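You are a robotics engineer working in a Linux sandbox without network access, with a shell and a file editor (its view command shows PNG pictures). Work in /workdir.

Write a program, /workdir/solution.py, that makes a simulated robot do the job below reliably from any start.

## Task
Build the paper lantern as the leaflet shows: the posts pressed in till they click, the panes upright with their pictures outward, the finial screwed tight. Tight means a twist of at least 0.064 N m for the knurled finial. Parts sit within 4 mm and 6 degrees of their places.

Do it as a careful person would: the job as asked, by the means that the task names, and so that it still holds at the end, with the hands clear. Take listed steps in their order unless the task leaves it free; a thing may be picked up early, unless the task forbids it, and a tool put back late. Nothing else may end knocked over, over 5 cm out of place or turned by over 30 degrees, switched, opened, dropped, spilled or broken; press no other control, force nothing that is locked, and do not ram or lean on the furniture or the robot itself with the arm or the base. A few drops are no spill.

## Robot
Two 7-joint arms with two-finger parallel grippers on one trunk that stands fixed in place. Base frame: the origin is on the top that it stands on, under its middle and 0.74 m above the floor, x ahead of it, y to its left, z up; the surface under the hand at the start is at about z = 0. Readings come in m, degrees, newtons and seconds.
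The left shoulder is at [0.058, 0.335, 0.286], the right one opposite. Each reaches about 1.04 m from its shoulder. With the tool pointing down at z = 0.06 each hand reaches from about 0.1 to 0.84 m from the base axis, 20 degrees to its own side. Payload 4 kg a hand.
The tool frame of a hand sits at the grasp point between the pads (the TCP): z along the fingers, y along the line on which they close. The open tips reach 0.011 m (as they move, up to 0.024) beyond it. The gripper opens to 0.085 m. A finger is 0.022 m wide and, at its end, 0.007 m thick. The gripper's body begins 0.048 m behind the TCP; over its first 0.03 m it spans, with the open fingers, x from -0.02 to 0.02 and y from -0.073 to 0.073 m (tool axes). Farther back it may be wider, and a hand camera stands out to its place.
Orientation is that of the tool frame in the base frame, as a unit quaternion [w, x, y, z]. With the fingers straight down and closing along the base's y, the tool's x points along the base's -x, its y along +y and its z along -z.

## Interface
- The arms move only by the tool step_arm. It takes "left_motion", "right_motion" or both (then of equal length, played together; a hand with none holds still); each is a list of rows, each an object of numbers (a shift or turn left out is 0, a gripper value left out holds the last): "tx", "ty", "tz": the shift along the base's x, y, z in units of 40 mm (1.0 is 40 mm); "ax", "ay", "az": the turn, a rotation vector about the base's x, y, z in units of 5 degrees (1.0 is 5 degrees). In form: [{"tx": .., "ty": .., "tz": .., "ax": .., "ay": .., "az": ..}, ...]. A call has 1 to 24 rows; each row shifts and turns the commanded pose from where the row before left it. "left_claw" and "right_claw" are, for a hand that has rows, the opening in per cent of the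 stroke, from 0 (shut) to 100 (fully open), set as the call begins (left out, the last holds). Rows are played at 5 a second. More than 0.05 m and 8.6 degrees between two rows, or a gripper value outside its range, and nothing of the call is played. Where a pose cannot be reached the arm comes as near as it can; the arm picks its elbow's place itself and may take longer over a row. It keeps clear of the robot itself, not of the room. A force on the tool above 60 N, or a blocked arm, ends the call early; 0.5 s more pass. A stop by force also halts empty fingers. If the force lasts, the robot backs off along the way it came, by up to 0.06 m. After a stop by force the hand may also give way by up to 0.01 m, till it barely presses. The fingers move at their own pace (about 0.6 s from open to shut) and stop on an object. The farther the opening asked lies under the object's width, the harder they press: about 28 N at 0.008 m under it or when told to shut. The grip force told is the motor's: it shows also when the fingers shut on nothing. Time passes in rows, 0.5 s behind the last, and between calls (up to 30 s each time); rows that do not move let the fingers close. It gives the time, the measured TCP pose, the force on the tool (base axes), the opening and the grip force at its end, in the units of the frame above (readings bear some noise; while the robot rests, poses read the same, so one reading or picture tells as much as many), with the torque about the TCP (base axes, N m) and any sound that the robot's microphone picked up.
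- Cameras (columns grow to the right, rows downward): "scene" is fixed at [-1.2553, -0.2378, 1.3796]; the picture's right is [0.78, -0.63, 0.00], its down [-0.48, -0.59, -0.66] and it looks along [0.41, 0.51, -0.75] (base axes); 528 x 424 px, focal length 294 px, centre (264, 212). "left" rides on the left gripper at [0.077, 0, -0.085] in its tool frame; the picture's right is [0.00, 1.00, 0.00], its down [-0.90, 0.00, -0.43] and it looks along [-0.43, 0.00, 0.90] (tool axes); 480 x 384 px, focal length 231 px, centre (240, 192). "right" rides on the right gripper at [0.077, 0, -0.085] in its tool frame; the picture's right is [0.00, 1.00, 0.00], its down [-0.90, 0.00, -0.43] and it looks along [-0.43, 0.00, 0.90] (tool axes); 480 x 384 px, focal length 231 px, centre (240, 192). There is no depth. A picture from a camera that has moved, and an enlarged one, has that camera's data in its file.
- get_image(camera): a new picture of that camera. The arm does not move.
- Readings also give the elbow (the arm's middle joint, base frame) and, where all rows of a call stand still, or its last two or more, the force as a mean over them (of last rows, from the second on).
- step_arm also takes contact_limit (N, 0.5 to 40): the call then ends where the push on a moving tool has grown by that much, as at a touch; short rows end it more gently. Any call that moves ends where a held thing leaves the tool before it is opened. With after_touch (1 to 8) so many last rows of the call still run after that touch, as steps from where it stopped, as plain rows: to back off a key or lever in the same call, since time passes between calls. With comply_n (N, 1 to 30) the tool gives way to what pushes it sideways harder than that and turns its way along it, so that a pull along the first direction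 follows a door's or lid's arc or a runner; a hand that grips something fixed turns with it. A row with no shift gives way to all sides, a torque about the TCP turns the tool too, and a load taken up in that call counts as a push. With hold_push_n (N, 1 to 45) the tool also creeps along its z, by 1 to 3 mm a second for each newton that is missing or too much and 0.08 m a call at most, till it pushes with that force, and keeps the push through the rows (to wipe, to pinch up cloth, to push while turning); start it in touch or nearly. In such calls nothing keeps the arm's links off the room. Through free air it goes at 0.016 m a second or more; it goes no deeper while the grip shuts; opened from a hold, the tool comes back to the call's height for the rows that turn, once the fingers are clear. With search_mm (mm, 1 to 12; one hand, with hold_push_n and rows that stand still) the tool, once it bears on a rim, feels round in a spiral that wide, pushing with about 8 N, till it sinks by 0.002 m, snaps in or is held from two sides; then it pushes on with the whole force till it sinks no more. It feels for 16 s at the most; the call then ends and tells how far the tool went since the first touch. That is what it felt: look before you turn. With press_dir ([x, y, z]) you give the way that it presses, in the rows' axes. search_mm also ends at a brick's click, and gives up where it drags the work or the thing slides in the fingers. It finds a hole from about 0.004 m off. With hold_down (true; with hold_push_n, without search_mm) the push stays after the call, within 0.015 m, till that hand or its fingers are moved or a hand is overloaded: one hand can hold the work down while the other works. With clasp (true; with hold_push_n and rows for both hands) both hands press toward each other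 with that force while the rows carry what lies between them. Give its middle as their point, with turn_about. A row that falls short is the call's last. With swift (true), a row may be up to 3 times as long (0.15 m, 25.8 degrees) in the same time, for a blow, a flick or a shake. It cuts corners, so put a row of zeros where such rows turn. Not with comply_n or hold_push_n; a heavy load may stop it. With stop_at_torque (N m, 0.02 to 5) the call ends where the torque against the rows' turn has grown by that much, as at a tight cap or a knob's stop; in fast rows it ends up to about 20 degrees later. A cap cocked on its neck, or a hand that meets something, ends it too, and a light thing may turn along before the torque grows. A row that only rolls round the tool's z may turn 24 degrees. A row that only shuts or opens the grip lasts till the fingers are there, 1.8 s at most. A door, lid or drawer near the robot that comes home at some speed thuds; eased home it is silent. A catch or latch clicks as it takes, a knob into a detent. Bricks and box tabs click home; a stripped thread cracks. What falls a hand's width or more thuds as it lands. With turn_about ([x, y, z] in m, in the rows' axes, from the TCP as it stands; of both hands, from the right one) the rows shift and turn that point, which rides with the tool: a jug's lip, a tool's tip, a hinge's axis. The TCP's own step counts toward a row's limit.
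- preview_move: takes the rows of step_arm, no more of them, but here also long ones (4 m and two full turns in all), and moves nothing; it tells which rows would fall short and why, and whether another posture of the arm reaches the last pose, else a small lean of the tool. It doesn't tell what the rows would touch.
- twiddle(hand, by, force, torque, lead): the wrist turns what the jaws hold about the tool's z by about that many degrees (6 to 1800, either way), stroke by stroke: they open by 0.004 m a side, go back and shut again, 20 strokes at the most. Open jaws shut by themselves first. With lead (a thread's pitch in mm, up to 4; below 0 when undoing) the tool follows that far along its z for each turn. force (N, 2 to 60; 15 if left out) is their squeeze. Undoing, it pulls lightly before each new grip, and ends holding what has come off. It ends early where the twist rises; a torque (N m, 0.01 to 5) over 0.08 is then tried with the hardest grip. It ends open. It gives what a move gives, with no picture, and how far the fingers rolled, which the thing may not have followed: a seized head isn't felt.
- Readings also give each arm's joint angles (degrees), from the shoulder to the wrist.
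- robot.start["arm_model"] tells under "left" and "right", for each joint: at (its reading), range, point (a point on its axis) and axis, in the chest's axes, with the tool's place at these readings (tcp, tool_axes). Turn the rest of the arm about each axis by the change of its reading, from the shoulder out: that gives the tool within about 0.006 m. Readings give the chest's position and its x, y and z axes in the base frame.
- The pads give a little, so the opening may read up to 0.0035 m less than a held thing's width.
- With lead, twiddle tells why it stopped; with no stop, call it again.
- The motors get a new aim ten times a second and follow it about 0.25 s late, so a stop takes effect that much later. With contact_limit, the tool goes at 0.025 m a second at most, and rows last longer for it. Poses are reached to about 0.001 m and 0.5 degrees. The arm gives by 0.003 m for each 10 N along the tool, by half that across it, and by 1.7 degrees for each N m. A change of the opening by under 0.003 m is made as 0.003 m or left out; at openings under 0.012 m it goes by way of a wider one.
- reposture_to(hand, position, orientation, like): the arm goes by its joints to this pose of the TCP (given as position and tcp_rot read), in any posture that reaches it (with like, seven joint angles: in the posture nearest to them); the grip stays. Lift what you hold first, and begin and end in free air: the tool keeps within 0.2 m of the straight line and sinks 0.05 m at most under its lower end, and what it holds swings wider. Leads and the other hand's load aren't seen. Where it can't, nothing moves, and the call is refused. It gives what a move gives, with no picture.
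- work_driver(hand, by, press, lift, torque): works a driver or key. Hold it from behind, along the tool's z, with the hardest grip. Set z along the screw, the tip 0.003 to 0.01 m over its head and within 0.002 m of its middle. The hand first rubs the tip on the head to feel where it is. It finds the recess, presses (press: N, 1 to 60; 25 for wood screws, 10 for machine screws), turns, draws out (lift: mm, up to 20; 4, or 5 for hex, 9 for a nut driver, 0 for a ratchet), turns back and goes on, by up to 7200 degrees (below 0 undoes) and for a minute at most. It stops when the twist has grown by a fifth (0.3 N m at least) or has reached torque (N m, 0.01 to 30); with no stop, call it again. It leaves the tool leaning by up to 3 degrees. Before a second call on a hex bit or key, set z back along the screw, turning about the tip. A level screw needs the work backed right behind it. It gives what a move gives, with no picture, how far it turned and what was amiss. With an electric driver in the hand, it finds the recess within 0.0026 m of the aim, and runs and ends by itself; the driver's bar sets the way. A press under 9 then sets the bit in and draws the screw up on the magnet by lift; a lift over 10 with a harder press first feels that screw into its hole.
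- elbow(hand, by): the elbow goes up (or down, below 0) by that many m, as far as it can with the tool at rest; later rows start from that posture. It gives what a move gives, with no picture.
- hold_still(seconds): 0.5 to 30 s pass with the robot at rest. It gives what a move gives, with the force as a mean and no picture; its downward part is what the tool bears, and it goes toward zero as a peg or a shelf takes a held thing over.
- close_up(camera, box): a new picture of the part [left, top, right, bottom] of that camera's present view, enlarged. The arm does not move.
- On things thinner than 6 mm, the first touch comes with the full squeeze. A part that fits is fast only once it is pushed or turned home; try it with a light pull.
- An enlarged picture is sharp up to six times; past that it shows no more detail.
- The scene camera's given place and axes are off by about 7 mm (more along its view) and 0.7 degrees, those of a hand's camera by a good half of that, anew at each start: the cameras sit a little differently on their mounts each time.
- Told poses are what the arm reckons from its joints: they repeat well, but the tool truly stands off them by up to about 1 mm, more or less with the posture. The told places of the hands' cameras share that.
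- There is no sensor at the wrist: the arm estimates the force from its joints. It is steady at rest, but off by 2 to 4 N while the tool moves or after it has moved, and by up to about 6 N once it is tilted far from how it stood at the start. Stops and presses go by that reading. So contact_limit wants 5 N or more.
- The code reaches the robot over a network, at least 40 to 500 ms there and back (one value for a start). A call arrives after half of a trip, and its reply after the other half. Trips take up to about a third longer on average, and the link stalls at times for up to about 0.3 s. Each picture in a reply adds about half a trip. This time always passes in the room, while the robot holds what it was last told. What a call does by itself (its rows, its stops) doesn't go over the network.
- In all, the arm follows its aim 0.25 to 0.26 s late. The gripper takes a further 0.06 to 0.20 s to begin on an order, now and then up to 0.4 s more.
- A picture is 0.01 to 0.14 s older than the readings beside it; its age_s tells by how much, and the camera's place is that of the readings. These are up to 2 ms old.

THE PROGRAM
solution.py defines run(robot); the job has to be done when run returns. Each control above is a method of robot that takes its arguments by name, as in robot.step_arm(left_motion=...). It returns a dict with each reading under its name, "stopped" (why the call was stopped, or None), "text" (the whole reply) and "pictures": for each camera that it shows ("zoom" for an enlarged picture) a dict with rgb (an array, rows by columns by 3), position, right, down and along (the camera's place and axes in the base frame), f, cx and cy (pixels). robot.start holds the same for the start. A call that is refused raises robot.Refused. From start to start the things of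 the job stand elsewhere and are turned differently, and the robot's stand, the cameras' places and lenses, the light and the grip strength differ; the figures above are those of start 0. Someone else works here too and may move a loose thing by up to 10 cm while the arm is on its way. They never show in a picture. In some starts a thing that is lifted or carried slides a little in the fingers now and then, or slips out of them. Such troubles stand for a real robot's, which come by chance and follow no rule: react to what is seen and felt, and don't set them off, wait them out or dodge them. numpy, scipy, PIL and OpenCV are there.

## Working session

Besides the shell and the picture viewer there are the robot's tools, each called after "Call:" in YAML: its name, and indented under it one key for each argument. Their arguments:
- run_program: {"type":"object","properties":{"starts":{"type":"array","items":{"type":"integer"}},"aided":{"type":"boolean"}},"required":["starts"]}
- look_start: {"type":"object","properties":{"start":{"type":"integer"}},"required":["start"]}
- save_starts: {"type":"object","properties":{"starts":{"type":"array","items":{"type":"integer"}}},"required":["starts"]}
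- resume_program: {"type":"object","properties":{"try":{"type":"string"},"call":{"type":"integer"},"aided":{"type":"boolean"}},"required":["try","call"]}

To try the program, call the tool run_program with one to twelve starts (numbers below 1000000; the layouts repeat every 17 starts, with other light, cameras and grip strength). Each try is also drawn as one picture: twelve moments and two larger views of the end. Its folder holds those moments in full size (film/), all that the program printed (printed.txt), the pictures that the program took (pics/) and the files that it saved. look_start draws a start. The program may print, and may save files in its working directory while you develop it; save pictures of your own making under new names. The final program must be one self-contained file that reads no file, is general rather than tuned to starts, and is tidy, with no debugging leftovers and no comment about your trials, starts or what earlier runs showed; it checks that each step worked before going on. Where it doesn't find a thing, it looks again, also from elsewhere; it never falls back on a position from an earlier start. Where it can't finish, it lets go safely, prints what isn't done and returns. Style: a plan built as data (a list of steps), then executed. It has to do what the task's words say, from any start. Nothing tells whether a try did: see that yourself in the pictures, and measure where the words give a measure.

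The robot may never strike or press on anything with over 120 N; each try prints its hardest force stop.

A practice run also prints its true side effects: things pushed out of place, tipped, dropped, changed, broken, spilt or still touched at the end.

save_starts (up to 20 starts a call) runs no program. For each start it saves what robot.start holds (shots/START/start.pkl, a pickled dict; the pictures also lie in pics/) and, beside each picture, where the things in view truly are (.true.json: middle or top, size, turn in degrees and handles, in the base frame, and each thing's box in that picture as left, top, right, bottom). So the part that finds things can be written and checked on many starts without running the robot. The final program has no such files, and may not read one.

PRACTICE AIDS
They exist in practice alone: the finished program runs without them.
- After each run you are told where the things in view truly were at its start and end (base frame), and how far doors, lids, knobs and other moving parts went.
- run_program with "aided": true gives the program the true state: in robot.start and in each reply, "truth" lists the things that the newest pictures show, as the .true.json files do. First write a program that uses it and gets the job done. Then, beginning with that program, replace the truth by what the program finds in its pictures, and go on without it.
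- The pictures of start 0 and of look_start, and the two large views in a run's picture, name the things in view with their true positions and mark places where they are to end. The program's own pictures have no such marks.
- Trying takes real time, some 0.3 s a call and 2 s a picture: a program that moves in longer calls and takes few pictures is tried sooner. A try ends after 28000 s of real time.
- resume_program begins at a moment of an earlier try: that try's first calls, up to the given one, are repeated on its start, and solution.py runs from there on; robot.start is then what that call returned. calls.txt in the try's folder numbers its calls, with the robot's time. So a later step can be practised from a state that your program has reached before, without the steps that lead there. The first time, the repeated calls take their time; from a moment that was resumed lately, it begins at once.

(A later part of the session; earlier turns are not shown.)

```bash
cd /workdir && cat src/20_sight.py
```

```text
# ---------------------------------------------------------------- pictures

# Ranges of hue (degrees; red is 0, yellow -75), saturation and lightness (logarithmic; the
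# table's lightness is 0), after the table's own colour has corrected the camera's cast.
PAINTS = {
    "table": ((125, 160), (0.15, 0.36), (-0.8, 0.5)),
    "brown": ((-50, -8), (0.09, 0.5), (-1.8, 0.45)),
    "dark wood": ((-70, 0), (0.06, 0.8), (-3.0, -0.2)),
    "light wood": ((-88, -49), (0.18, 0.6), (-0.7, 0.9)),
    "orange": ((-60, -28), (0.38, 1.1), (-1.0, 0.7)),
    "wood": ((-85, -5), (0.08, 1.1), (-3.0, 0.9)),
    "brass": ((-105, -58), (0.16, 2.5), (-3.0, 0.9)),
    "yellow": ((-95, -60), (0.52, 2.5), (-1.5, 0.9)),
    "red": ((-22, 16), (0.42, 2.0), (-1.6, 0.3)),
    "green": ((-175, -112), (0.18, 1.5), (-1.7, 0.4)),
    "blue": ((88, 124), (0.27, 1.5), (-1.7, 0.2)),
    "white": ((-360, 360), (-1, 0.13), (0.22, 2.0)),
    "paper": ((-360, 360), (-1, 0.15), (-0.45, 2.0)),
}
TABLE_CHROMA = np.array([-0.19, 0.14])
CLIPPED = 249


def told_camera(picture):
    """The camera's pose as the robot reckons it: x right, y down, z along the view."""
    pose = shift(*picture["position"])
    axes = np.column_stack([picture["right"], picture["down"], picture["along"]])
    pose[:3, :3] = Rotation.from_matrix(axes).as_matrix()
    return pose


def tint(rgb, expected):
    """Red and blue against green, and lightness, all as logarithms.

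    An overexposed channel is taken to be as bright as suits the expected red and blue.
    """
    logs, ideal = np.log(rgb + 8.0), np.array([expected[0], 0.0, expected[1]], np.float32)
    clipped = rgb > CLIPPED
    clipped &= ~clipped.all(axis=-1, keepdims=True)
    logs = np.where(clipped, (logs - ideal).max(axis=-1, keepdims=True) + ideal, logs)
    red, green, blue = np.moveaxis(logs, -1, 0)
    return np.stack([red - green, blue - green, (red + green + blue) / 3], axis=-1)


def within(value, limits, softness):
    return expit((value - limits[0]) / softness) * expit((limits[1] - value) / softness)


class View(Frame):
    """A picture with the pose of its camera and the parts of the robot that are in the way."""

    def __init__(self, picture, lens, robot_parts, table_tint=None):
        super().__init__(told_camera(picture))
        self.lens, self.robot_parts = lens, robot_parts
        self.rgb = picture["rgb"].astype(np.float32)
        self.size = np.array(self.rgb.shape[1::-1])
        self.focal = picture["f"]
        self.centre = np.array([picture["cx"], picture["cy"]]) - 0.5
        self.table_tint = self.gauge_table(table_tint)
        self.maps = {}

    @property
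    def camera(self):
        return self.world @ self.lens.pose

    @property
    def eye(self):
        return self.camera[:3, 3]

    def project(self, points):
        """The pixels and the depths of points."""
        local = apply(inverse(self.camera), points)
        depth = np.maximum(local[..., 2], 1e-3)
        return local[..., :2] / depth[..., None] * self.focal + self.centre, depth

    def rays(self, pixels):
        """The directions of pixels, each of depth 1."""
        flat = (pixels - self.centre) / self.focal
        return np.concatenate([flat, np.ones_like(flat[..., :1])], axis=-1) @ self.camera[:3, :3].T

    def coarse_rays(self, step=4):
        return self.rays(np.dstack(np.meshgrid(*(np.arange(step / 2, n, step) for n in self.size))))

    def shows(self, pixels, border=0):
        return ((pixels >= border) & (pixels <= self.size - 1 - border)).all(axis=-1)

    def gauge_table(self, known):
        """The table's tint: first the commonest bluish one, later only its lightness anew."""
        tints = tint(cv2.blur(self.rgb, (3, 3))[::4, ::4], TABLE_CHROMA).reshape(-1, 3)
        if known is None:
            bluish = tints[(tints[:, 2] > 3.6) & (tints[:, 1] > tints[:, 0] + 0.05)]
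            counts, *edges = np.histogram2d(bluish[:, 0], bluish[:, 1], 60, [[-0.6, 0.6]] * 2)
            peak = np.unravel_index(cv2.GaussianBlur(counts, (3, 3), 0).argmax(), counts.shape)
            chroma = [edges[0][peak[0]] + 0.01, edges[1][peak[1]] + 0.01]
            known = np.array([*chroma, np.median(bluish[:, 2])])
        alike = tints[(np.abs(tints - known) < [0.05, 0.05, 0.6]).all(axis=1)]
        if len(alike) < 0.08 * len(tints):
            return known
        return np.array([*known[:2], np.percentile(alike[:, 2], 60)])

    def likeness(self, rgb, paint):
        """From 0 to 1, how well colours match a paint."""
        hues, saturations, lights = PAINTS[paint]
        cast, hue = self.table_tint - [*TABLE_CHROMA, 0], math.radians(np.mean(hues))
        typical = np.clip(1.7 * saturations[0], 0, None) * np.array([math.cos(hue), math.sin(hue)])
        red, blue, light = np.moveaxis(tint(rgb, typical + cast[:2]) - cast, -1, 0)
        match = (within(np.degrees(np.arctan2(blue, red)), hues, 2.5)
                 * within(np.hypot(red, blue), saturations, 0.018) * within(light, lights, 0.05))
        if paint in ("white", "paper"):
            match = np.maximum(match, expit((rgb.min(axis=-1) - 232) / 4))
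        return match

    def map(self, paint):
        if paint not in self.maps:
            smooth = cv2.GaussianBlur(self.rgb, (0, 0), 0.6)
            self.maps[paint] = self.likeness(smooth, paint).astype(np.float32)
        return self.maps[paint]

    def depth_map(self, things):
        """How far the view is free of the robot and the things, at a quarter of the size."""
        if "robot" not in self.maps:
            rays = self.coarse_rays()
            self.maps["robot"] = np.min([p.entry(self.eye, rays) for p in self.robot_parts], axis=0)
        depths = [thing.entry(self.eye, self.coarse_rays()) for thing in things]
        nearest = np.min(depths + [self.maps["robot"]], axis=0)
        return cv2.erode(np.minimum(nearest, 9.0).astype(np.float32), np.ones((2, 2), np.uint8))


def sample(image, pixels):
    """The image between its pixels; pixels is a table of (column, row) pairs."""
    return cv2.remap(image, pixels.astype(np.float32), None, cv2.INTER_LINEAR,
                     borderMode=cv2.BORDER_REPLICATE)


def evidence(views, depths, paint, points):
    """How much a table of points shows the paint in the views, and whether any view sees them."""
    total, seen = np.zeros(points.shape[:-1]), np.zeros(points.shape[:-1])
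    for view, free in zip(views, depths):
        pixels, depth = view.project(points)
        visible = view.shows(pixels) & (sample(free, (pixels - 2) / 4) > depth - 4 * MM)
        total += visible * sample(view.map(paint), pixels)
        seen += visible
    return total / np.maximum(seen, 1), np.minimum(seen, 1)


def coverage(view, points, paint, others):
    """The share of the visible points that show a paint, and the share that is visible."""
    pixels, depth = view.project(points)
    visible = view.shows(pixels)
    for thing in view.robot_parts + list(others):
        visible &= thing.entry(view.eye, view.rays(pixels)) > depth - 1 * MM
    like = sample(view.map(paint), pixels[None])[0]
    return (like * visible).sum() / max(visible.sum(), 1), visible.mean()


def search(views, thing, rest, centre, radius, others):
    """The best place, by colour, for a thing that rests in a given way; and its score up to 1.

    The thing is cut into a few level slices. Within a slice the views should agree on its
    paint, and around it on another one, best on the table's.
    """
    body = [solid for solid in thing.solids if solid.paint == thing.paint]
    corners = apply(rest, np.vstack([solid.corners for solid in body]))
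    span = np.linalg.norm(corners[:, :2], axis=1).max()
    step = float(np.clip(span / 22, 2 * MM, 8 * MM))

    def plane(half):
        count = math.ceil(half / step)
        return np.dstack(np.meshgrid(*[np.arange(-count, count + 1) * step] * 2, [0.0]))

    grid, patch = plane(radius + span) + centre * [1, 1, 0], plane(span + 5 * step)

    def cut(z, yaw):
        local = apply(inverse(turn(z=yaw) @ rest), patch + z * UP)
        return np.float32(np.min([solid.distance(local) for solid in body], axis=0) < 0.3 * step)

    low, high = corners[:, 2].min(), corners[:, 2].max()
    areas = {z: cut(z, 10).sum() for z in low + (high - low) * np.array([0.1, 0.5, 0.9])}
    depths = [view.depth_map(others) for view in views]
    bare = 0.6 if apply(rest, thing.corners)[:, 2].min() < 3 * MM else 0.0
    slices = {}
    for z in (z for z in areas if areas[z] > 0.8 * max(areas.values())):
        paint, seen = evidence(views, depths, thing.paint, grid + z * UP)
        table, _ = evidence(views, depths, "table", grid + z * UP)
        slices[z] = np.float32(paint ** 2), np.float32(np.maximum(paint ** 2, bare * (0.7 + 0.3 * seen - table) ** 2))
    near = np.linalg.norm(grid[..., :2] - centre[:2], axis=-1) <= radius
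    period = thing.period if rest[2, 2] > 0.9 else 360.0
    best = (None, -1.0)
    for yaw in np.arange(0, period, np.clip(math.degrees(1.5 * step / span), 3, 15)):
        score = 0.0
        for z, (inner, outer) in slices.items():
            inside = cut(z, yaw)
            away = cv2.distanceTransform(np.uint8(1 - inside), cv2.DIST_L2, 3)
            around = np.float32((away > 1.5) & (away < 4.5))
            score = (score + cv2.filter2D(inner, -1, inside / inside.sum())
                     - cv2.filter2D(outer, -1, around / around.sum()))
        score = np.where(near, score / len(slices), -1.0)
        peak = np.unravel_index(score.argmax(), score.shape)
        if score[peak] > best[1]:
            best = shift(*grid[peak]) @ turn(z=yaw) @ rest, float(score[peak])
    return best


class Outline:
    """Points on a thing's outline in one view, and the edges that the picture has near them."""

    def __init__(self, view, thing, others, reach):
        self.view, self.thing = view, thing
        self.points, self.normals, paints = self.trace(others)
        self.count = len(self.points)
        if not self.count:
            return
        self.pixels, depth = view.project(apply(thing.world, self.points))
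        self.scale = view.focal / np.median(depth)
        self.stride = max(1.0, reach * self.scale / 30)
        self.half = math.ceil(reach * self.scale / self.stride) + 2
        self.strength, self.offsets = self.scan(paints)

    def trace(self, others):
        """Visible points along the outline, with their outward directions in the picture."""
        view, pose = self.view, self.thing.world
        found = []
        for solid in self.thing.solids + self.thing.marks:
            ends = solid.outline(apply(inverse(pose), view.eye))
            pixels, depth = view.project(apply(pose, ends))
            run = pixels[:, 1] - pixels[:, 0]
            lengths = np.linalg.norm(run, axis=1) * (depth.min(axis=1) > 0.02)
            spacing = max(2.5, min(lengths.sum(), 1500) / 130)
            along = np.arange(spacing / 2, lengths.sum(), spacing)
            edge = np.searchsorted(np.cumsum(lengths), along)
            share = 1 - (np.cumsum(lengths)[edge] - along) / lengths[edge]
            points = ends[edge, 0] + share[:, None] * (ends[edge, 1] - ends[edge, 0])
            normals = unit(run[edge, ::-1] * [1, -1])
            inward = view.project(apply(pose, solid.corners.mean(0)))[0] - pixels[edge, 0]
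            normals *= -np.sign((normals * inward).sum(axis=1, keepdims=True))
            found.append((points, normals, np.full(len(points), solid.paint or "")))
        points, normals, paints = map(np.concatenate, zip(*found))
        pixels, depth = view.project(apply(pose, points))
        keep = view.shows(pixels, 4)
        beside = view.rays(pixels + normals * (0.4 * MM * view.focal / depth)[:, None])
        for other in view.robot_parts + others + [self.thing]:
            keep &= other.entry(view.eye, beside) > depth - 1.5 * MM
        for solid in self.thing.solids:
            behind = solid.entry(apply(inverse(pose), view.eye), beside @ pose[:3, :3]) < np.inf
            keep &= ~(behind & (paints == solid.paint))
        return points[keep], normals[keep], paints[keep]

    def scan(self, paints):
        """Strength and exact offset of the edges across each point, step by step."""
        steps = np.arange(-self.half - 4, self.half + 5) * self.stride
        line = self.pixels[:, None] + steps[:, None] * self.normals[:, None]
        aside = self.normals[:, None, ::-1] * [1, -1]
        image = cv2.GaussianBlur(self.view.rgb, (0, 0), 0.55 * self.stride)
        colours = np.mean([sample(image, line + k * aside) for k in (-1, 0, 1)], axis=0)
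        slope = np.linalg.norm(colours[:, 2:] - colours[:, :-2], axis=-1)
        before, slope, after = slope[:, 2:-4], slope[:, 3:-3], slope[:, 4:-2]
        contrast = slope / (colours[:, 4:-4].mean(axis=-1) + 40)
        strength = contrast ** 2 / (contrast ** 2 + 0.12 ** 2) * (slope >= np.maximum(before, after))
        for paint in set(paints) - {""}:
            like = self.view.likeness(colours[paints == paint], paint)
            inner = np.maximum(like[:, 1:-7], like[:, 2:-6])
            outer = np.minimum(like[:, 7:-1], like[:, 8:])
            strength[paints == paint] *= (0.25 + 0.75 * inner) * (1 - 0.55 * outer)
        strength[paints == ""] *= 0.7
        strength *= self.view.shows(line[:, 4:-4], 2)
        bend = np.maximum(2 * slope - before - after, 1e-6)
        return strength, steps[4:-4] + self.stride * np.clip((after - before) / bend / 2, -0.5, 0.5)

    def motion(self):
        """How far each point has moved outward since it was traced, in pixels."""
        pixels, _ = self.view.project(apply(self.thing.world, self.points))
        return ((pixels - self.pixels) * self.normals).sum(axis=1)

    def gain(self, motions, slack):
        """The edge strength that each of several motions would come to lie on."""
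        width = math.hypot(0.8, slack * self.scale / self.stride)
        kernel = np.exp(-0.5 * (np.arange(-12, 13) / width) ** 2)
        table = np.max([k * np.roll(np.pad(self.strength, ((0, 0), (12, 12))), i - 12, axis=1)
                        for i, k in enumerate(kernel)], axis=0)
        index = np.clip(np.rint(motions / self.stride).astype(int) + self.half + 12, 0, table.shape[1] - 1)
        return table[np.arange(self.count), index].sum(axis=1)

    def match(self, slack):
        """For each point the way to its edge, in pixels, and the trust in that edge."""
        misses = self.offsets - self.motion()[:, None]
        trust = self.strength * np.exp(-0.5 * (misses / math.hypot(0.8, slack * self.scale)) ** 2)
        best = np.arange(self.count), trust.argmax(axis=1)
        return misses[best], trust[best]


class Unknown:
    """A frame whose pose is open by a spread (3 in mm, 3 in degrees) about a pivot.

    The first, rough search for edges ranges over roam times that spread.
    """

    def __init__(self, frame, spread, pivot=None, roam=1.0):
        self.frame, self.start, self.roam = frame, frame.pose, roam
        self.pivot = shift(*frame.pose[:3, 3]) if pivot is None else pivot
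        self.spread = np.array(spread, float)
        self.set(np.zeros(6))

    def set(self, value):
        """Moves the frame; the value counts in spreads."""
        self.value, change = value, value * self.spread
        self.frame.pose = (self.pivot @ shift(*change[:3] * MM) @ turn(*change[3:])
                           @ inverse(self.pivot) @ self.start)

    def slopes(self, outlines):
        """How the outlines' points move with each of the six values."""
        def motion():
            return np.concatenate([outline.motion() for outline in outlines])
        value, now, columns = self.value, motion(), []
        for nudge in np.eye(6) * 0.01:
            self.set(value + nudge)
            columns.append((motion() - now) / 0.01 if nudge @ self.spread else 0 * now)
        self.set(value)
        return np.column_stack(columns)


def scatter(outlines, unknown, slack):
    """Tries many values of an unknown and keeps the one that puts the outlines on most edges."""
    chance = np.random.default_rng(0)
    slopes = np.split(unknown.slopes(outlines), np.cumsum([o.count for o in outlines])[:-1])
    movers = [(o, s * unknown.roam) for o, s in zip(outlines, slopes) if np.abs(s).max() * unknown.roam > 0.7]
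    best = np.zeros(6)
    for width, count in ((1.1, 2500), (0.35, 600), (0.12, 300)) if movers else ():
        tries = best + np.vstack([np.zeros(6), chance.normal(0, width, (count, 6))]) * (unknown.spread > 0)
        gains = sum(o.gain(o.motion() + tries @ s.T, slack) for o, s in movers)
        doubt = ((tries + unknown.value / unknown.roam) ** 2).sum(axis=1) * 0.004 * sum(o.count for o, _ in movers)
        best = tries[(gains - doubt).argmax()]
    unknown.set(unknown.value + best * unknown.roam)


def fit(views, things, unknowns, others=(), reach=6 * MM, slack=0.8 * MM):
    """Adjusts the unknowns until the things' outlines lie on the edges in the views.

    Gives for each thing the share of its visible outline that found an edge.
    """
    def trace(span):
        everything = list(dict.fromkeys([*things, *others]))
        found = [Outline(view, thing, [t for t in everything if t is not thing], span)
                 for view in views for thing in things]
        return [outline for outline in found if outline.count >= 4]

    outlines = trace(reach)
    for unknown in unknowns if outlines else ():
        scatter(outlines, unknown, slack)
    for slacks in ((1.5 * slack, slack), (slack, slack / 2, slack / 3)):
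        outlines = trace(4 * slack)
        if not outlines:
            break
        slopes = np.hstack([unknown.slopes(outlines) for unknown in unknowns])
        variance = np.concatenate([np.full(o.count, max(1.0, o.count / 16) * (0.1 + (0.15 * MM * o.scale) ** 2))
                                   for o in outlines])
        for now in slacks:
            misses, trust = map(np.concatenate, zip(*(outline.match(now) for outline in outlines)))
            weighted = slopes.T * trust / variance
            values = np.concatenate([unknown.value for unknown in unknowns])
            values = values + np.linalg.solve(weighted @ slopes + np.eye(len(values)), weighted @ misses - values)
            for unknown, value in zip(unknowns, values.reshape(-1, 6)):
                unknown.set(value)
    support = {}
    for thing in things:
        trust = np.concatenate([[]] + [o.match(slack / 2)[1] for o in outlines if o.thing is thing])
        support[thing] = float((trust > 0.2).sum() / (len(trust) + 6))
    return support
```

```bash
cd /workdir && cat src/30_hand.py
```

```text
# ---------------------------------------------------------------- arms

class Hand(Frame):
    """One arm with its gripper and camera; its frame is the tool's."""

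    def __init__(self, rig, name):
        super().__init__()
        self.rig, self.name = rig, name
        self.side = 1.0 if name == "left" else -1.0
        start = rig.reply
        model = start["arm_model"][name]
        chest = shift(*start["chest position"])
        chest[:3, :3] = np.transpose(start["chest axes"])
        _, self.shoulder, _, elbow, _, wrist, _ = apply(chest, model["point"])
        self.upper_arm = np.linalg.norm(elbow - self.shoulder)
        self.forearm = np.linalg.norm(wrist - elbow)
        self.length = np.linalg.norm(apply(chest, model["tcp"]) - wrist)
        self.swivel_sense = np.sign(model["axis"][0][2])
        self.roll_sense = np.sign(np.dot(model["axis"][6], model["tool_axes"][2]))
        self.column = fixed("column", [limb(self.shoulder * [1, 1, 0], self.shoulder, 0.052)])
        self.read_pose()
        self.resync()
        self.mount = inverse(self.pose) @ told_camera(start["pictures"][name])
        self.lens = Frame(np.eye(4))
        self.table_tint = self.held = None

    def reading(self, key):
        return self.rig.reply[f"{self.name}_{key}"]

    def read_pose(self):
        w, x, y, z = self.reading("tcp_rot")
        self.pose = shift(*self.reading("position"))
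        self.pose[:3, :3] = Rotation.from_quat([x, y, z, w]).as_matrix()

    @property
    def opening(self):
        return float(np.clip(self.reading("grip_width"), 0.0, STROKE))

    @property
    def camera(self):
        """The camera's pose in the tool frame, as calibrated."""
        return self.mount @ self.lens.pose

    def posture(self, pose):
        """Reach, wrist bend, last joint's angle and elbow for a tool pose, elbow up."""
        wrist = apply(pose, [0, 0, -self.length])
        reach = np.linalg.norm(wrist - self.shoulder)
        line = unit(wrist - self.shoulder)
        along = (self.upper_arm ** 2 - self.forearm ** 2 + reach ** 2) / (2 * reach)
        out = math.sqrt(max(self.upper_arm ** 2 - along ** 2, 1e-4))
        elbow = self.shoulder + along * line + out * unit(UP - line[2] * line)
        forearm = unit(wrist - elbow) @ pose[:3, :3]
        roll = -self.roll_sense * azimuth(forearm)
        return reach, angle_between(forearm, UP), roll, elbow

    def strain(self, pose):
        """0 for a comfortable tool pose; over 1 where the joints do not allow it."""
        reach, bend, roll, _ = self.posture(pose)
        return max(0.0, (0.32 - reach) / 0.064, (reach - 0.64) / 0.078, (bend - 90) / 24,
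                   (35 - bend) / 23, (abs(roll) - 115) / 55, (0.24 - self.swing(pose)) / 0.1)

    def swing(self, pose):
        """The wrist's distance from the shoulder's upright axis; less where it is behind it."""
        ahead, aside = (apply(pose, [0, 0, -self.length]) - self.shoulder)[:2]
        return math.hypot(max(ahead, 0.0), aside)

    @property
    def twisted(self):
        """Whether the arm has wound itself far out of its upright plane."""
        joints = self.reading("joint angles")
        return abs(joints[2]) > 60 or abs(joints[4]) > 100

    def untwist(self, goal):
        """Goes by the joints to a pose high in the air, with the arm in its upright plane."""
        _, bend, roll, elbow = self.posture(goal)
        wrist = apply(goal, [0, 0, -self.length])
        like = [self.swivel_sense * azimuth(wrist - self.shoulder), angle_between(elbow - self.shoulder, UP),
                0.0, angle_between(elbow - self.shoulder, wrist - elbow), 0.0, bend, roll]
        x, y, z, w = Rotation.from_matrix(goal[:3, :3]).as_quat().tolist()
        self.rig.call("reposture_to", hand=self.name, position=goal[:3, 3].tolist(), orientation=[w, x, y, z],
                      like=[float(angle) for angle in like])
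        self.resync()

    def body(self):
        """The arm and the gripper where they are now."""
        elbow = np.array(self.reading("elbow"))
        wrist, flange = apply(self.pose, [[0, 0, -self.length], [0, 0, -0.2]])
        arm = [limb(self.shoulder, elbow, 0.05), limb(elbow, wrist, 0.048), limb(wrist, flange, 0.046)]
        return [fixed("arm", arm), fixed("gripper", gripper(self.opening), self.pose)]

    def resync(self):
        """Takes the measured pose as the commanded one, after the robot has changed that."""
        self.aim, self.samples = self.pose, 0

    def settle(self):
        """Refines the idea of the commanded pose from a reading in free air."""
        offset, spin = difference(self.aim, self.pose)
        if np.linalg.norm(offset) > 2.2 * MM or np.linalg.norm(spin) > 1.0:
            self.samples = 0
        self.samples += 1
        gain = max(1.0 / self.samples, 0.2)
        self.aim = moved(self.aim, gain * offset, gain * spin)

    def route(self, goals):
        """Poses along straight legs, each turning the way that the last joint allows."""
        start, roll, poses = self.aim, self.reading("joint angles")[6], []
        for goal in goals:
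            offset, _ = difference(start, goal)
            yaw = wrap(azimuth(goal[:3, 1]) - azimuth(start[:3, 1]))
            _, rest = difference(start, moved(goal, spin=(0, 0, -yaw)))
            ways = []
            for swing in (yaw, yaw - math.copysign(360.0, yaw)):
                count = math.ceil(max(np.linalg.norm(offset) / 0.3, 1e-3,
                                      (abs(swing) + np.linalg.norm(rest)) / 45.0))
                leg = [moved(moved(start, offset * k / count, rest * k / count),
                             spin=(0, 0, swing * k / count)) for k in range(1, count + 1)]
                rolls = np.unwrap([roll] + [self.posture(p)[2] for p in [start] + leg], period=360)
                ways.append((max(abs(rolls[-1]), 178.0), abs(swing), rolls[-1], leg))
            _, _, roll, leg = min(ways, key=lambda way: way[:2])
            poses += leg
            start = goal
        return poses

    def rows(self, poses, step=None):
        """Rows that lead from the commanded pose through the poses."""
        rows = []
        for start, end in zip([self.aim] + poses, poses):
            offset, spin = difference(start, end)
            count = 1
            if step:
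                count = math.ceil(max(np.linalg.norm(offset) / step, 1e-3,
                                      np.linalg.norm(spin) / min(8.4, 600 * step)))
            values = [*(offset / 0.04 / count), *(spin / 5.0 / count)]
            rows += [dict(zip(("tx", "ty", "tz", "ax", "ay", "az"), map(float, values)))] * count
        return rows

    def can_follow(self, goals):
        """Asks the robot whether the arm gets through the poses from where it is."""
        try:
            rows = self.rows(self.route(goals))
            text = self.rig.robot.preview_move(**{f"{self.name}_motion": rows})["text"]
        except self.rig.robot.Refused:
            return False
        return "fall short" not in text

    def play(self, rows, opening=None, **options):
        """Plays rows, in as many calls as they need, until one is stopped."""
        if opening is not None:
            options[f"{self.name}_claw"] = float(np.clip(100.0 * opening / STROKE, 0.0, 100.0))
        for first in range(0, len(rows), 24):
            options[f"{self.name}_motion"] = rows[first:first + 24]
            reply = self.rig.call("step_arm", **options)
            if reply["stopped"]:
                self.resync()
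                break
        if self.held and not self.holds(self.held):
            self.resync()
            raise Trouble(f"the {self.held.name} has left the fingers")
        return reply

    def holds(self, part):
        return max(part.width - 4 * MM, 0.4 * part.width) < self.opening < part.width + 3 * MM

    def move(self, *goals, step=0.048, opening=None):
        """Moves through free air."""
        for way in (goals, goals[-1:]):
            stopped = self.play(self.rows(self.route(way), step) + [STILL], opening)["stopped"]
            distance, angle = gap(goals[-1], self.pose)
            if not stopped and distance < 5 * MM and angle < 3:
                self.aim = goals[-1]
                self.settle()
                return
            self.resync()
            if stopped or distance > 0.03 or angle > 10:
                break
        raise Trouble(f"the {self.name} hand did not arrive: {stopped or 'out of reach'}")

    def home_in(self, goal, point, tolerance):
        """Corrects the tool's place until a point of the tool frame is where the goal puts it."""
        for _ in range(4):
            miss = apply(goal, point) - apply(self.pose, point)
            if np.linalg.norm(miss * [1, 1, 0.5]) < tolerance:
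                break
            self.play(self.rows([moved(self.aim, 0.8 * miss)]) + [STILL])
        self.aim, self.samples = goal, 0

    def feel(self, *goals, step=3 * MM, force=6.0):
        """Moves slowly until the last goal or a touch; tells whether it touched."""
        touched = bool(self.play(self.rows(list(goals), step), contact_limit=force)["stopped"])
        if not touched:
            self.aim = goals[-1]
        return touched

    def press(self, force, rows=4, **options):
        """Pushes straight down with a force, in newtons."""
        self.play([STILL] * rows, hold_push_n=force, press_dir=[0.0, 0.0, -1.0], **options)
        self.resync()

    def set_opening(self, opening):
        self.play([STILL] * 4, opening)

    def look(self, points=None, margin=1.15):
        """A picture: the whole one, or the enlarged part that holds the points."""
        box = None if points is None else self.frame_box(points, margin)
        if box is None:
            picture = self.rig.robot.get_image(camera=self.name)["pictures"][self.name]
        else:
            picture = self.rig.robot.close_up(camera=self.name, box=box)["pictures"]["zoom"]
        self.pose = told_camera(picture) @ inverse(self.mount)
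        view = View(picture, self.lens, self.rig.body(), self.table_tint)
        self.table_tint = view.table_tint
        return view

    def frame_box(self, points, margin):
        """The part of the picture that holds the points; None where that is all of it."""
        whole = self.rig.robot.start["pictures"][self.name]
        size = np.array(whole["rgb"].shape[1::-1], float)
        local = apply(inverse(self.pose @ self.camera), points)
        pixels = local[:, :2] / np.maximum(local[:, 2:], 0.02) * whole["f"] + [whole["cx"], whole["cy"]]
        low, high = np.clip(pixels.min(0), 0, size), np.clip(pixels.max(0), 0, size)
        width = 10 * math.ceil(max(margin * ((high - low) / size).max(), 1 / 6) * size[0] / 10)
        if width >= size[0]:
            return None
        extent = size * width / size[0]
        corner = np.round(np.clip((low + high - extent) / 2, 0, size - extent))
        return [round(v) for v in (*corner, *(corner + extent))]

    def viewpoint(self, target, distance, heading, lean):
        """The tool pose from which the camera sees the target in its middle."""
        axes = pointing_down(heading, lean)
        return shift(*(target - apply(axes @ self.camera, [0, 0, distance]))) @ axes


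class Rig:
    """The robot with its latest readings."""

    def __init__(self, robot):
        self.robot, self.reply = robot, robot.start
        self.hands = [Hand(self, "left"), Hand(self, "right")]
        self.stand = [make_mast()] + [hand.column for hand in self.hands]
        self.clicks = 0

    def call(self, tool, **arguments):
        try:
            self.reply = getattr(self.robot, tool)(**arguments)
        except self.robot.Refused as refusal:
            raise Trouble(f"{tool} was refused: {refusal}") from refusal
        for hand in self.hands:
            hand.read_pose()
        heard = " ".join(line for line in self.reply["text"].splitlines() if "heard" in line)
        self.clicks += "snap" in heard or "click" in heard
        return self.reply

    def other(self, hand):
        return self.hands[hand is self.hands[0]]

    def body(self):
        return self.stand + [thing for hand in self.hands for thing in hand.body()]
```

```bash
cd /workdir && cat src/40_scene.py
```

```text
# ---------------------------------------------------------------- the workplace

WORK_CENTRE, WORK_RADIUS = np.array([0.3, 0.0, 0.0]), 0.58
PANE_PAINTS = {"house": "yellow", "moon": "blue", "tree": "green", "star": "red"}
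GOOD_FIT = 0.5
VIEW_SPREAD = (0.4, 0.4, 0.4, 0.04, 0.04, 0.04)


class Terrain:
    """The bare table, and heights to keep above: over clutter on it and over all beyond it."""

    CELL, CLUTTER, BEYOND = 0.01, 0.065, 0.3
    middle, radius = WORK_CENTRE, math.inf

    def __init__(self):
        ticks = np.arange(-0.95, 0.95, self.CELL)
        self.grid = np.dstack(np.meshgrid(ticks, ticks, [0.0])) + WORK_CENTRE
        self.bare = np.zeros(self.grid.shape[:2], bool)
        self.clutter, self.beyond = self.bare.copy(), self.bare.copy()
        self.height = np.zeros(self.bare.shape)

    def spread(self, cells):
        """Each cell's distance from the nearest of some cells."""
        return cv2.distanceTransform(np.uint8(~cells), cv2.DIST_L2, 3).clip(0, 1e3) * self.CELL

    def chart(self, views, things):
        table, seen = np.max([evidence([view], [view.depth_map(things)], "table", self.grid) for view in views], axis=0)
        self.bare = table > 0.5
        _, labels, stats, _ = cv2.connectedComponentsWithStats(np.uint8(self.spread(~self.bare) > 0.02))
        large = np.isin(labels, 1 + np.flatnonzero(stats[1:, cv2.CC_STAT_AREA] > 100))
        outline = cv2.convexHull(cv2.findNonZero(np.uint8(self.spread(large) <= 0.03)))
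        self.beyond = cv2.fillConvexPoly(np.zeros(large.shape, np.uint8), outline, 1) == 0
        self.clutter = (seen > 0) & ~self.bare & ~self.beyond
        self.discount(things)

    def discount(self, things):
        """Takes known things out of the clutter, and with them whatever is too small to count."""
        for thing in things:
            self.clutter &= thing.distance(self.grid + 0.012 * UP) > 0.03
        self.clutter &= self.spread(self.spread(~self.clutter) > 0.03) < 0.05
        self.height = np.maximum(self.CLUTTER * np.clip(1.5 - self.spread(self.clutter) / 0.02, 0, 1),
                                 np.minimum(6 * self.spread(~self.beyond), self.BEYOND))

    def match(self, thing):
        """The pose in which a large thing covers most of the clutter; None where it covers little."""
        count = math.ceil(thing.radius / self.CELL) + 3
        patch = np.dstack(np.meshgrid(*[np.arange(-count, count + 1) * self.CELL] * 2, [1 * MM]))
        best = 0.6, None
        for yaw in range(0, int(thing.period), 3):
            outside = thing.solids[0].distance(apply(turn(z=-yaw), patch))
            inner, ring = np.float32(outside < 0), np.float32((outside > 0) & (outside < 0.03))
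            score = cv2.filter2D(np.float32(self.clutter), -1, inner / inner.sum() - 0.3 * ring / ring.sum())
            peak = np.unravel_index(score.argmax(), score.shape)
            if score[peak] > best[0]:
                best = score[peak], shift(*self.grid[peak]) @ turn(z=yaw)
        return best[1]

    def distance(self, points):
        cells = np.rint((points[:, :2] - self.grid[0, 0, :2]) / self.CELL).astype(int).clip(0, len(self.grid) - 1)
        return points[:, 2] - self.height[cells[:, 1], cells[:, 0]]

    def spare(self):
        """How far each cell is from anything but bare table."""
        return self.spread(~self.bare | (self.height > 0))


class Workplace:
    """What is known of the things on the table, and the ways to look at and get about them."""

    def __init__(self, robot):
        self.rig = Rig(robot)
        self.base, self.leaflet = make_base(), make_leaflet()
        self.post_rack, self.pane_rack = make_post_rack(), make_pane_rack()
        self.posts = [make_post() for _ in SOCKETS]
        self.panes = {picture: make_pane(picture, paint) for picture, paint in PANE_PAINTS.items()}
        self.tea_light, self.roof, self.finial = make_tea_light(), make_roof(), make_finial()
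        self.parts = [*self.posts, self.tea_light, *self.panes.values(), self.roof, self.finial]
        self.terrain = Terrain()

    def known(self, *but):
        """The things whose places are known, but for some and what they carry."""
        things = [self.base, self.leaflet, self.post_rack, self.pane_rack, *self.parts]
        return [t for t in things if t.pose is not None and t not in but and t.carrier not in but]

    def load(self, carrier):
        return [part for part in self.parts if part.pose is not None and part.carrier is carrier]

    # ------------------------------------------------------------ getting about

    def obstacles(self, hand):
        return self.known(hand) + self.rig.stand + self.rig.other(hand).body()

    def passable(self, hand, start, goals, opening):
        """Whether hand and load keep well off all things on the way through the goals."""
        things = self.known(hand) + [self.terrain]
        robot = self.rig.stand + self.rig.other(hand).body()
        poses = hand.route([start] + goals)[len(hand.route([start])) - 1:]
        least_swing = min(0.14, hand.swing(start) - MM, hand.swing(goals[-1]) - MM)
        for a, b in zip(poses, poses[1:]):
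            offset, spin = difference(a, b)
            count = math.ceil(max(np.linalg.norm(offset) / 0.03, np.linalg.norm(spin) / 15, 1))
            for share in np.linspace(0, 1, count + 1):
                pose = moved(a, share * offset, share * spin)
                if hand.swing(pose) < least_swing:
                    return False
                if clearance(pose, opening, things)[0] < 0.02 or clearance(pose, opening, robot)[0] < 0:
                    return False
                if hand.held:
                    dots = apply(pose @ hand.held.pose, hand.held.solids[0].dots(0.012))
                    if room(dots, things).min() < 0.02 or room(dots, robot).min() < 0.005:
                        return False
        return True

    def way_to(self, hand, goal, opening, onward=()):
        """Poses that lead up, across and down to a goal, as low and straight as is safe."""
        start = hand.aim
        middle = (start[:3, 3] + goal[:3, 3]) / 2
        outward = unit((middle - hand.shoulder) * [1, 1, 0] + [0.03, 0, 0])
        halfway = hand.route([goal])
        halfway = halfway[(len(halfway) - 1) // 2]
        for bulge in (0.0, 0.1, 0.2):
            via = [moved(halfway, middle - halfway[:3, 3] + bulge * outward)] if bulge else []
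            refusals = 0
            for z in min(start[2, 3], goal[2, 3]) + np.array([0.0, 0.04, 0.08, 0.13, 0.19, 0.26, 0.34]):
                first, *across = [at_height(pose, max(z, pose[2, 3])) for pose in [start, *via, goal]]
                way = [first] * int(z > start[2, 3] + MM) + across + [goal] * int(z > goal[2, 3] + MM)
                if refusals < 2 and self.passable(hand, first, across, max(hand.opening, opening)):
                    if hand.can_follow(way + list(onward)):
                        return way
                    refusals += 1
        return []

    def travel(self, hand, goal, opening=None, onward=()):
        """Moves to a goal, if there is a safe way to it and the arm could go onward from there."""
        way = self.way_to(hand, goal, opening or 0.0, onward)
        if not way and hand.twisted:
            self.park(hand)
            way = self.way_to(hand, goal, opening or 0.0, onward)
        if way:
            hand.move(*way, opening=opening)
        return bool(way)

    def must_travel(self, hand, goal):
        if not self.travel(hand, goal):
            self.park(self.rig.other(hand))
            self.park(hand)
            if not self.travel(hand, goal):
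                raise Trouble(f"there is no free way for the {hand.name} hand")

    def perch(self, hand, forward, sideways, lean=2.0):
        """A pose high over the table, with the camera looking toward the other arm."""
        return shift(forward, hand.side * sideways, 0.42) @ pointing_down(-90 * hand.side, lean)

    def park(self, hand):
        """Takes a hand out of the way, and its arm into an easy posture."""
        lantern = 0.0 if self.base.pose is None else hand.side * self.base.pose[1, 3]
        goal = self.perch(hand, 0.37, max(0.57, lantern + 0.47))
        if gap(hand.pose, goal)[0] > 0.02:
            way = self.way_to(hand, goal, 0.0)
            if way:
                hand.move(*way)
            else:
                hand.move(at_height(hand.aim, max(hand.aim[2, 3], 0.36)))
                hand.untwist(goal)
        if hand.twisted:
            hand.untwist(goal)

    # ------------------------------------------------------------ looking

    def vantages(self, hand, points, distances, leans, ignored=()):
        """Poses from which a free hand sees the points, as (worth, heading, pose)."""
        target = (points.min(0) + points.max(0)) / 2
        obstacles = self.obstacles(hand)
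        found = []
        for heading, distance, lean in itertools.product(range(0, 360, 20), distances, leans):
            pose = hand.viewpoint(target, distance, heading, lean)
            strain = hand.strain(pose)
            if strain < 0.85 and clearance(pose, STROKE, obstacles + [self.terrain])[0] > 0.025:
                eye = apply(pose, hand.camera[:3, 3])
                entries = [thing.entry(eye, points - eye) for thing in obstacles if thing not in ignored]
                seen = np.mean(np.min(entries, axis=0) > 0.98)
                found.append((seen - 0.3 * strain - 0.6 * distance / distances[0], heading, pose))
        return found

    def tour(self, hand, things, distances, leans, along=np.zeros(3)):
        """Views of some things, one for each distance, from well spread headings or along a line."""
        points = np.vstack([thing.extent for thing in things])
        self.park(self.rig.other(hand))
        views, headings = [], []
        for distance in distances:
            def worth(vantage):
                apart = min([abs(wrap(vantage[1] - h)) for h in headings] + [100])
                facing = abs((vantage[2] @ hand.camera)[:3, 2] @ along)
                return vantage[0] + apart / 100 + 2 * facing - gap(hand.pose, vantage[2])[1] / 700

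            vantages = self.vantages(hand, points, distance * np.array([1, 1.35, 1.8]), leans, things)
            for _, heading, pose in sorted(vantages, key=worth, reverse=True)[:4]:
                if self.travel(hand, pose, STROKE):
                    views.append(hand.look(points, 1.2 + 0.03 / np.ptp(points, axis=0).max()))
                    headings.append(heading)
                    break
        return views

    def nearest_hand(self, point):
        """The free hand that works most easily over a point."""
        def unease(hand):
            return abs(np.linalg.norm((point - hand.shoulder)[:2]) - 0.36)
        return min((hand for hand in self.rig.hands if not hand.held), key=unease)

    def survey(self, forward=0.3):
        """Wide views of the whole work area from the free hands."""
        views = []
        for hand in sorted(self.rig.hands, key=lambda hand: -hand.side * hand.pose[1, 3]):
            self.park(hand)
        for hand in (hand for hand in self.rig.hands if not hand.held):
            for sideways, lean in ((0.52, 2.0), (0.12, 12.0)):
                if self.travel(hand, self.perch(hand, forward, sideways, lean), STROKE):
                    views.append(hand.look())
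            self.park(hand)
        return views

    def spot(self, thing, views, centre, radius, rests, ruled_out=()):
        """Puts a thing where its colours are best seen; tells whether they are seen at all."""
        others = self.known(thing) + list(ruled_out)
        pose, score = max((search(views, thing, rest, centre, radius, others) for rest in rests),
                          key=lambda found: found[1])
        if score > 0.08:
            thing.pose, thing.carrier = pose, None
        return score > 0.08

    def looseness(self, thing):
        """How far a thing at rest may be from where it is thought to be."""
        if thing.carrier is self.pane_rack:
            return 1.2, 1.5, 0.3, 0.3, 1.2, 1
        if thing.carrier is self.post_rack:
            return 1.5, 1.5, 0.3, 0.5, 0.5, 2.5
        yaw = 0 if thing.period == 1 and thing.upright else min(12.0, 0.25 / thing.radius)
        return 4.5, 4.5, 0.3, 0, 0, yaw

    def refine(self, thing, views, spread, reach):
        """Fits a thing to the views; gives the share of its outline that is really there."""
        unknowns = [Unknown(thing, spread, shift(*apply(thing.pose, thing.centre)))]
        unknowns += [Unknown(view, VIEW_SPREAD) for view in views[1:]]
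        return fit(views, [thing], unknowns, self.known(thing) + self.load(thing), reach)[thing]

    def inspect(self, thing):
        """Looks closely from two sides where a thing seems to be; gives the views if it is there."""
        centre, distance = thing.middle, 0.19 + 1.2 * thing.radius
        views = self.tour(self.nearest_hand(centre), [thing, *self.load(thing)], (distance,) * 2, (-12, 5))
        fits = [(0.0, thing.pose)]
        for rest in thing.rests if views else ():
            if len(thing.rests) == 1 or self.spot(thing, views, centre, 0.03, [rest]):
                fits.append((self.refine(thing, views, self.looseness(thing), 14 * MM), thing.pose))
        support, thing.pose = max(fits, key=lambda found: found[0])
        if support <= GOOD_FIT:
            return []
        self.terrain.discount([thing])
        return views

    def sightings(self, last):
        """Views to search in, with the range: first around the last known place, then all over."""
        if last is not None:
            area = fixed("area", [block(130, 130, (0, 40))], shift(*last[:2]))
            yield self.tour(self.nearest_hand(last), [area], (0.4, 0.4), (0, 12)), last, 0.2
        for forward in (0.3, 0.2, 0.42):
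            yield self.survey(forward), WORK_CENTRE, WORK_RADIUS

    def locate(self, thing):
        """Finds a thing that is not where it was thought to be; gives close views of it."""
        believed = thing.pose
        last = thing.last_seen if believed is None else thing.middle
        for views, centre, radius in self.sightings(last):
            ruled_out = []
            while len(ruled_out) < 3 and views and self.spot(thing, views, centre, radius, thing.rests, ruled_out):
                close = self.inspect(thing)
                if close:
                    return close
                ruled_out.append(fixed("mistake", thing.solids, thing.pose))
                thing.pose = believed
        raise Trouble(f"the {thing.name} is nowhere to be seen")

    def take_stock(self):
        """Finds all things roughly, in wide views."""
        views = self.survey()
        self.terrain.chart(views, [])
        self.leaflet.pose = self.terrain.match(self.leaflet)
        if self.leaflet.pose is None:
            raise Trouble("the leaflet is not to be seen")
        fit(views, [self.leaflet], [Unknown(self.leaflet, (6, 12, 0, 0, 0, 2))], (), 0.03, 4 * MM)
        for thing in (self.base, self.roof, self.pane_rack, self.post_rack, self.tea_light, self.finial):
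            rests = thing.rests if thing is self.finial else thing.rests[:1]
            self.spot(thing, views, WORK_CENTRE, WORK_RADIUS, rests)
            for parts, rack, slots in self.racks():
                for part, slot in zip(parts, slots) if thing is rack and rack.pose is not None else ():
                    part.pose, part.carrier = slot, rack
        self.terrain.chart(views, self.known())

    def free_spots(self, part):
        """Points on the bare table, well away from all things: a few in easy reach of each arm."""
        spare = self.terrain.spare()
        points, spare = self.terrain.grid[spare > 0.035], spare[spare > 0.035]
        for thing in self.known(part) + self.rig.stand:
            spare = np.minimum(spare, thing.distance(points + 0.012 * UP) - 0.03 * (thing is self.base))
        spots = []
        for hand in self.rig.hands:
            ahead, aside, _ = (points - hand.shoulder).T
            price = (((np.hypot(ahead, aside) - 0.4) / 0.15) ** 2 + np.arctan2(aside, ahead) ** 4
                     - np.minimum(spare, 0.09) / 0.03 + np.linalg.norm(points - self.base.middle, axis=1) / 0.4)
            price[spare < 0.035] = math.inf
            for _ in range(4):
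                for spot in spots:
                    price[np.linalg.norm(points - spot, axis=1) < 0.07] = math.inf
                if price.min(initial=math.inf) < 2:
                    spots.append(points[price.argmin()])
        return spots

    def racks(self):
        return [(self.posts, self.post_rack, POST_SLOTS), (list(self.panes.values()), self.pane_rack, PANE_SLOTS)]

    def base_in(self, view, rough):
        """The base's pose as one view alone shows it; None where it shows it badly."""
        base, others = self.base, self.known(self.base)
        base.pose, _ = search([view], base, np.eye(4), rough[:3, 3], 0.03, others)
        fit([view], [base], [Unknown(base, (5, 5, 5, 0, 0, 3))], others, 16 * MM)
        mark = base.marks[0].dots(4 * MM) * [1, 0.8, 1]
        mark[:, 0] = 0.5 * (mark[:, 0] + mark[:, 0].mean())
        poses = [base.pose @ turn(z=angle) for angle in SQUARE]
        whiteness = [coverage(view, apply(pose, mark), "white", ())[0] for pose in poses]
        base.pose = poses[int(np.argmax(whiteness))]
        support = fit([view], [base], [Unknown(base, (2, 2, 2, 0.3, 0.3, 1))], others)[base]
        found, base.pose = base.pose, rough
        return found if max(whiteness) > 0.3 and support > 0.6 else None

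    def calibrate(self, name):
        """Learns how a hand's camera sits on its mount, from views of the base all round."""
        hand, base = next(hand for hand in self.rig.hands if hand.name == name), self.base
        hand.lens.pose = np.eye(4)
        if base.pose is None:
            self.locate(base)
        views = self.tour(hand, [base], (0.24, 0.34, 0.24, 0.3), (0, 12))
        found = [(view, self.base_in(view, base.pose)) for view in views]
        found = [(view, pose) for view, pose in found if pose is not None]
        if len(found) >= 3:
            views, poses = zip(*found)
            terms = np.vstack([np.hstack([np.eye(3, 2), -view.camera[:3, :3]]) for view in views] + [0.1 * np.eye(5)[2:]])
            places = np.concatenate([pose[:3, 3] for pose in poses] + [np.zeros(3)])
            solution = np.linalg.lstsq(terms, places, rcond=None)[0]
            base.pose, hand.lens.pose = shift(*solution[:2]) @ turn(z=azimuth(poses[0][:3, 0])), shift(*solution[2:])
            unknowns = [Unknown(base, (3, 3, 0, 0, 0, 1), roam=0), Unknown(hand.lens, (2, 2, 3, 0.5, 0.5, 0.5), roam=0)]
            unknowns += [Unknown(view, VIEW_SPREAD, roam=4) for view in views]
            support = fit(views, [base], unknowns, self.known(base), 8 * MM, 1.2 * MM)[base]
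            if support > 0.65 and max(gap(view.pose, unknown.start)[0] for view, unknown in zip(views, unknowns[2:])) < 2 * MM:
                return
        hand.lens.pose = np.eye(4)
        self.locate(base)
        raise Trouble("the views of the base do not agree")

    def read_rack(self, parts, rack, slots):
        """Finds which of the parts stands in which slot of their rack, and which way round."""
        views = (rack.pose is not None and self.inspect(rack)) or self.locate(rack)
        flat = rack is self.pane_rack
        dummies = [fixed("slot", parts[0].solids, rack.pose @ slot) for slot in slots]
        if flat:
            views += self.tour(self.nearest_hand(rack.middle), dummies, (0.36,), (-25, -10), rack.pose[:3, 0])
        face = np.array([(0, y, z) for y in np.linspace(-0.7, 0.7, 9) for z in np.linspace(0.35, 0.9, 9)])

        def shown(thing, paint, neighbours):
            """For each view the share of a paint in a thing's middle, and a weight signed by the side seen."""
            found = []
            for view in views:
                points = apply(thing.world, face * thing.corners.max(0))
                share, visible = coverage(view, points, paint, [n for n in neighbours if n is not thing])
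                frontal = unit(view.eye - thing.middle) @ thing.world[:3, 0] if flat else 1.0
                found.append((share, visible * frontal ** 3))
            return np.transpose(found)

        free = list(dummies)
        for part in parts:
            if part.carrier is self.base or isinstance(part.carrier, Hand):
                continue
            shares = [shown(dummy, part.paint, dummies) for dummy in free]
            shares = [np.average(share, weights=np.abs(weight) + 1e-6) for share, weight in shares]
            if max(shares) > 0.2:
                part.pose, part.carrier = inverse(rack.pose) @ free.pop(int(np.argmax(shares))).pose, rack
            elif part.carrier is rack:
                part.forget()
        standing = self.load(rack)
        spread = (0.6, 1.5, 0.3, 0.3, 3, 0.7) if flat else (0.7, 0.7, 0.3, 0.7, 0.7, 2)
        fit(views, standing, [Unknown(part, spread) for part in standing], self.known(), 8 * MM)
        for pane in standing if flat else ():
            coloured, weight = shown(pane, pane.paint, standing)
            white, _ = shown(pane, "paper", standing)
            if (np.minimum(1 - coloured + white, 0.3) - 0.14) @ weight > 0:
                pane.pose = pane.pose @ turn(z=180)
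```

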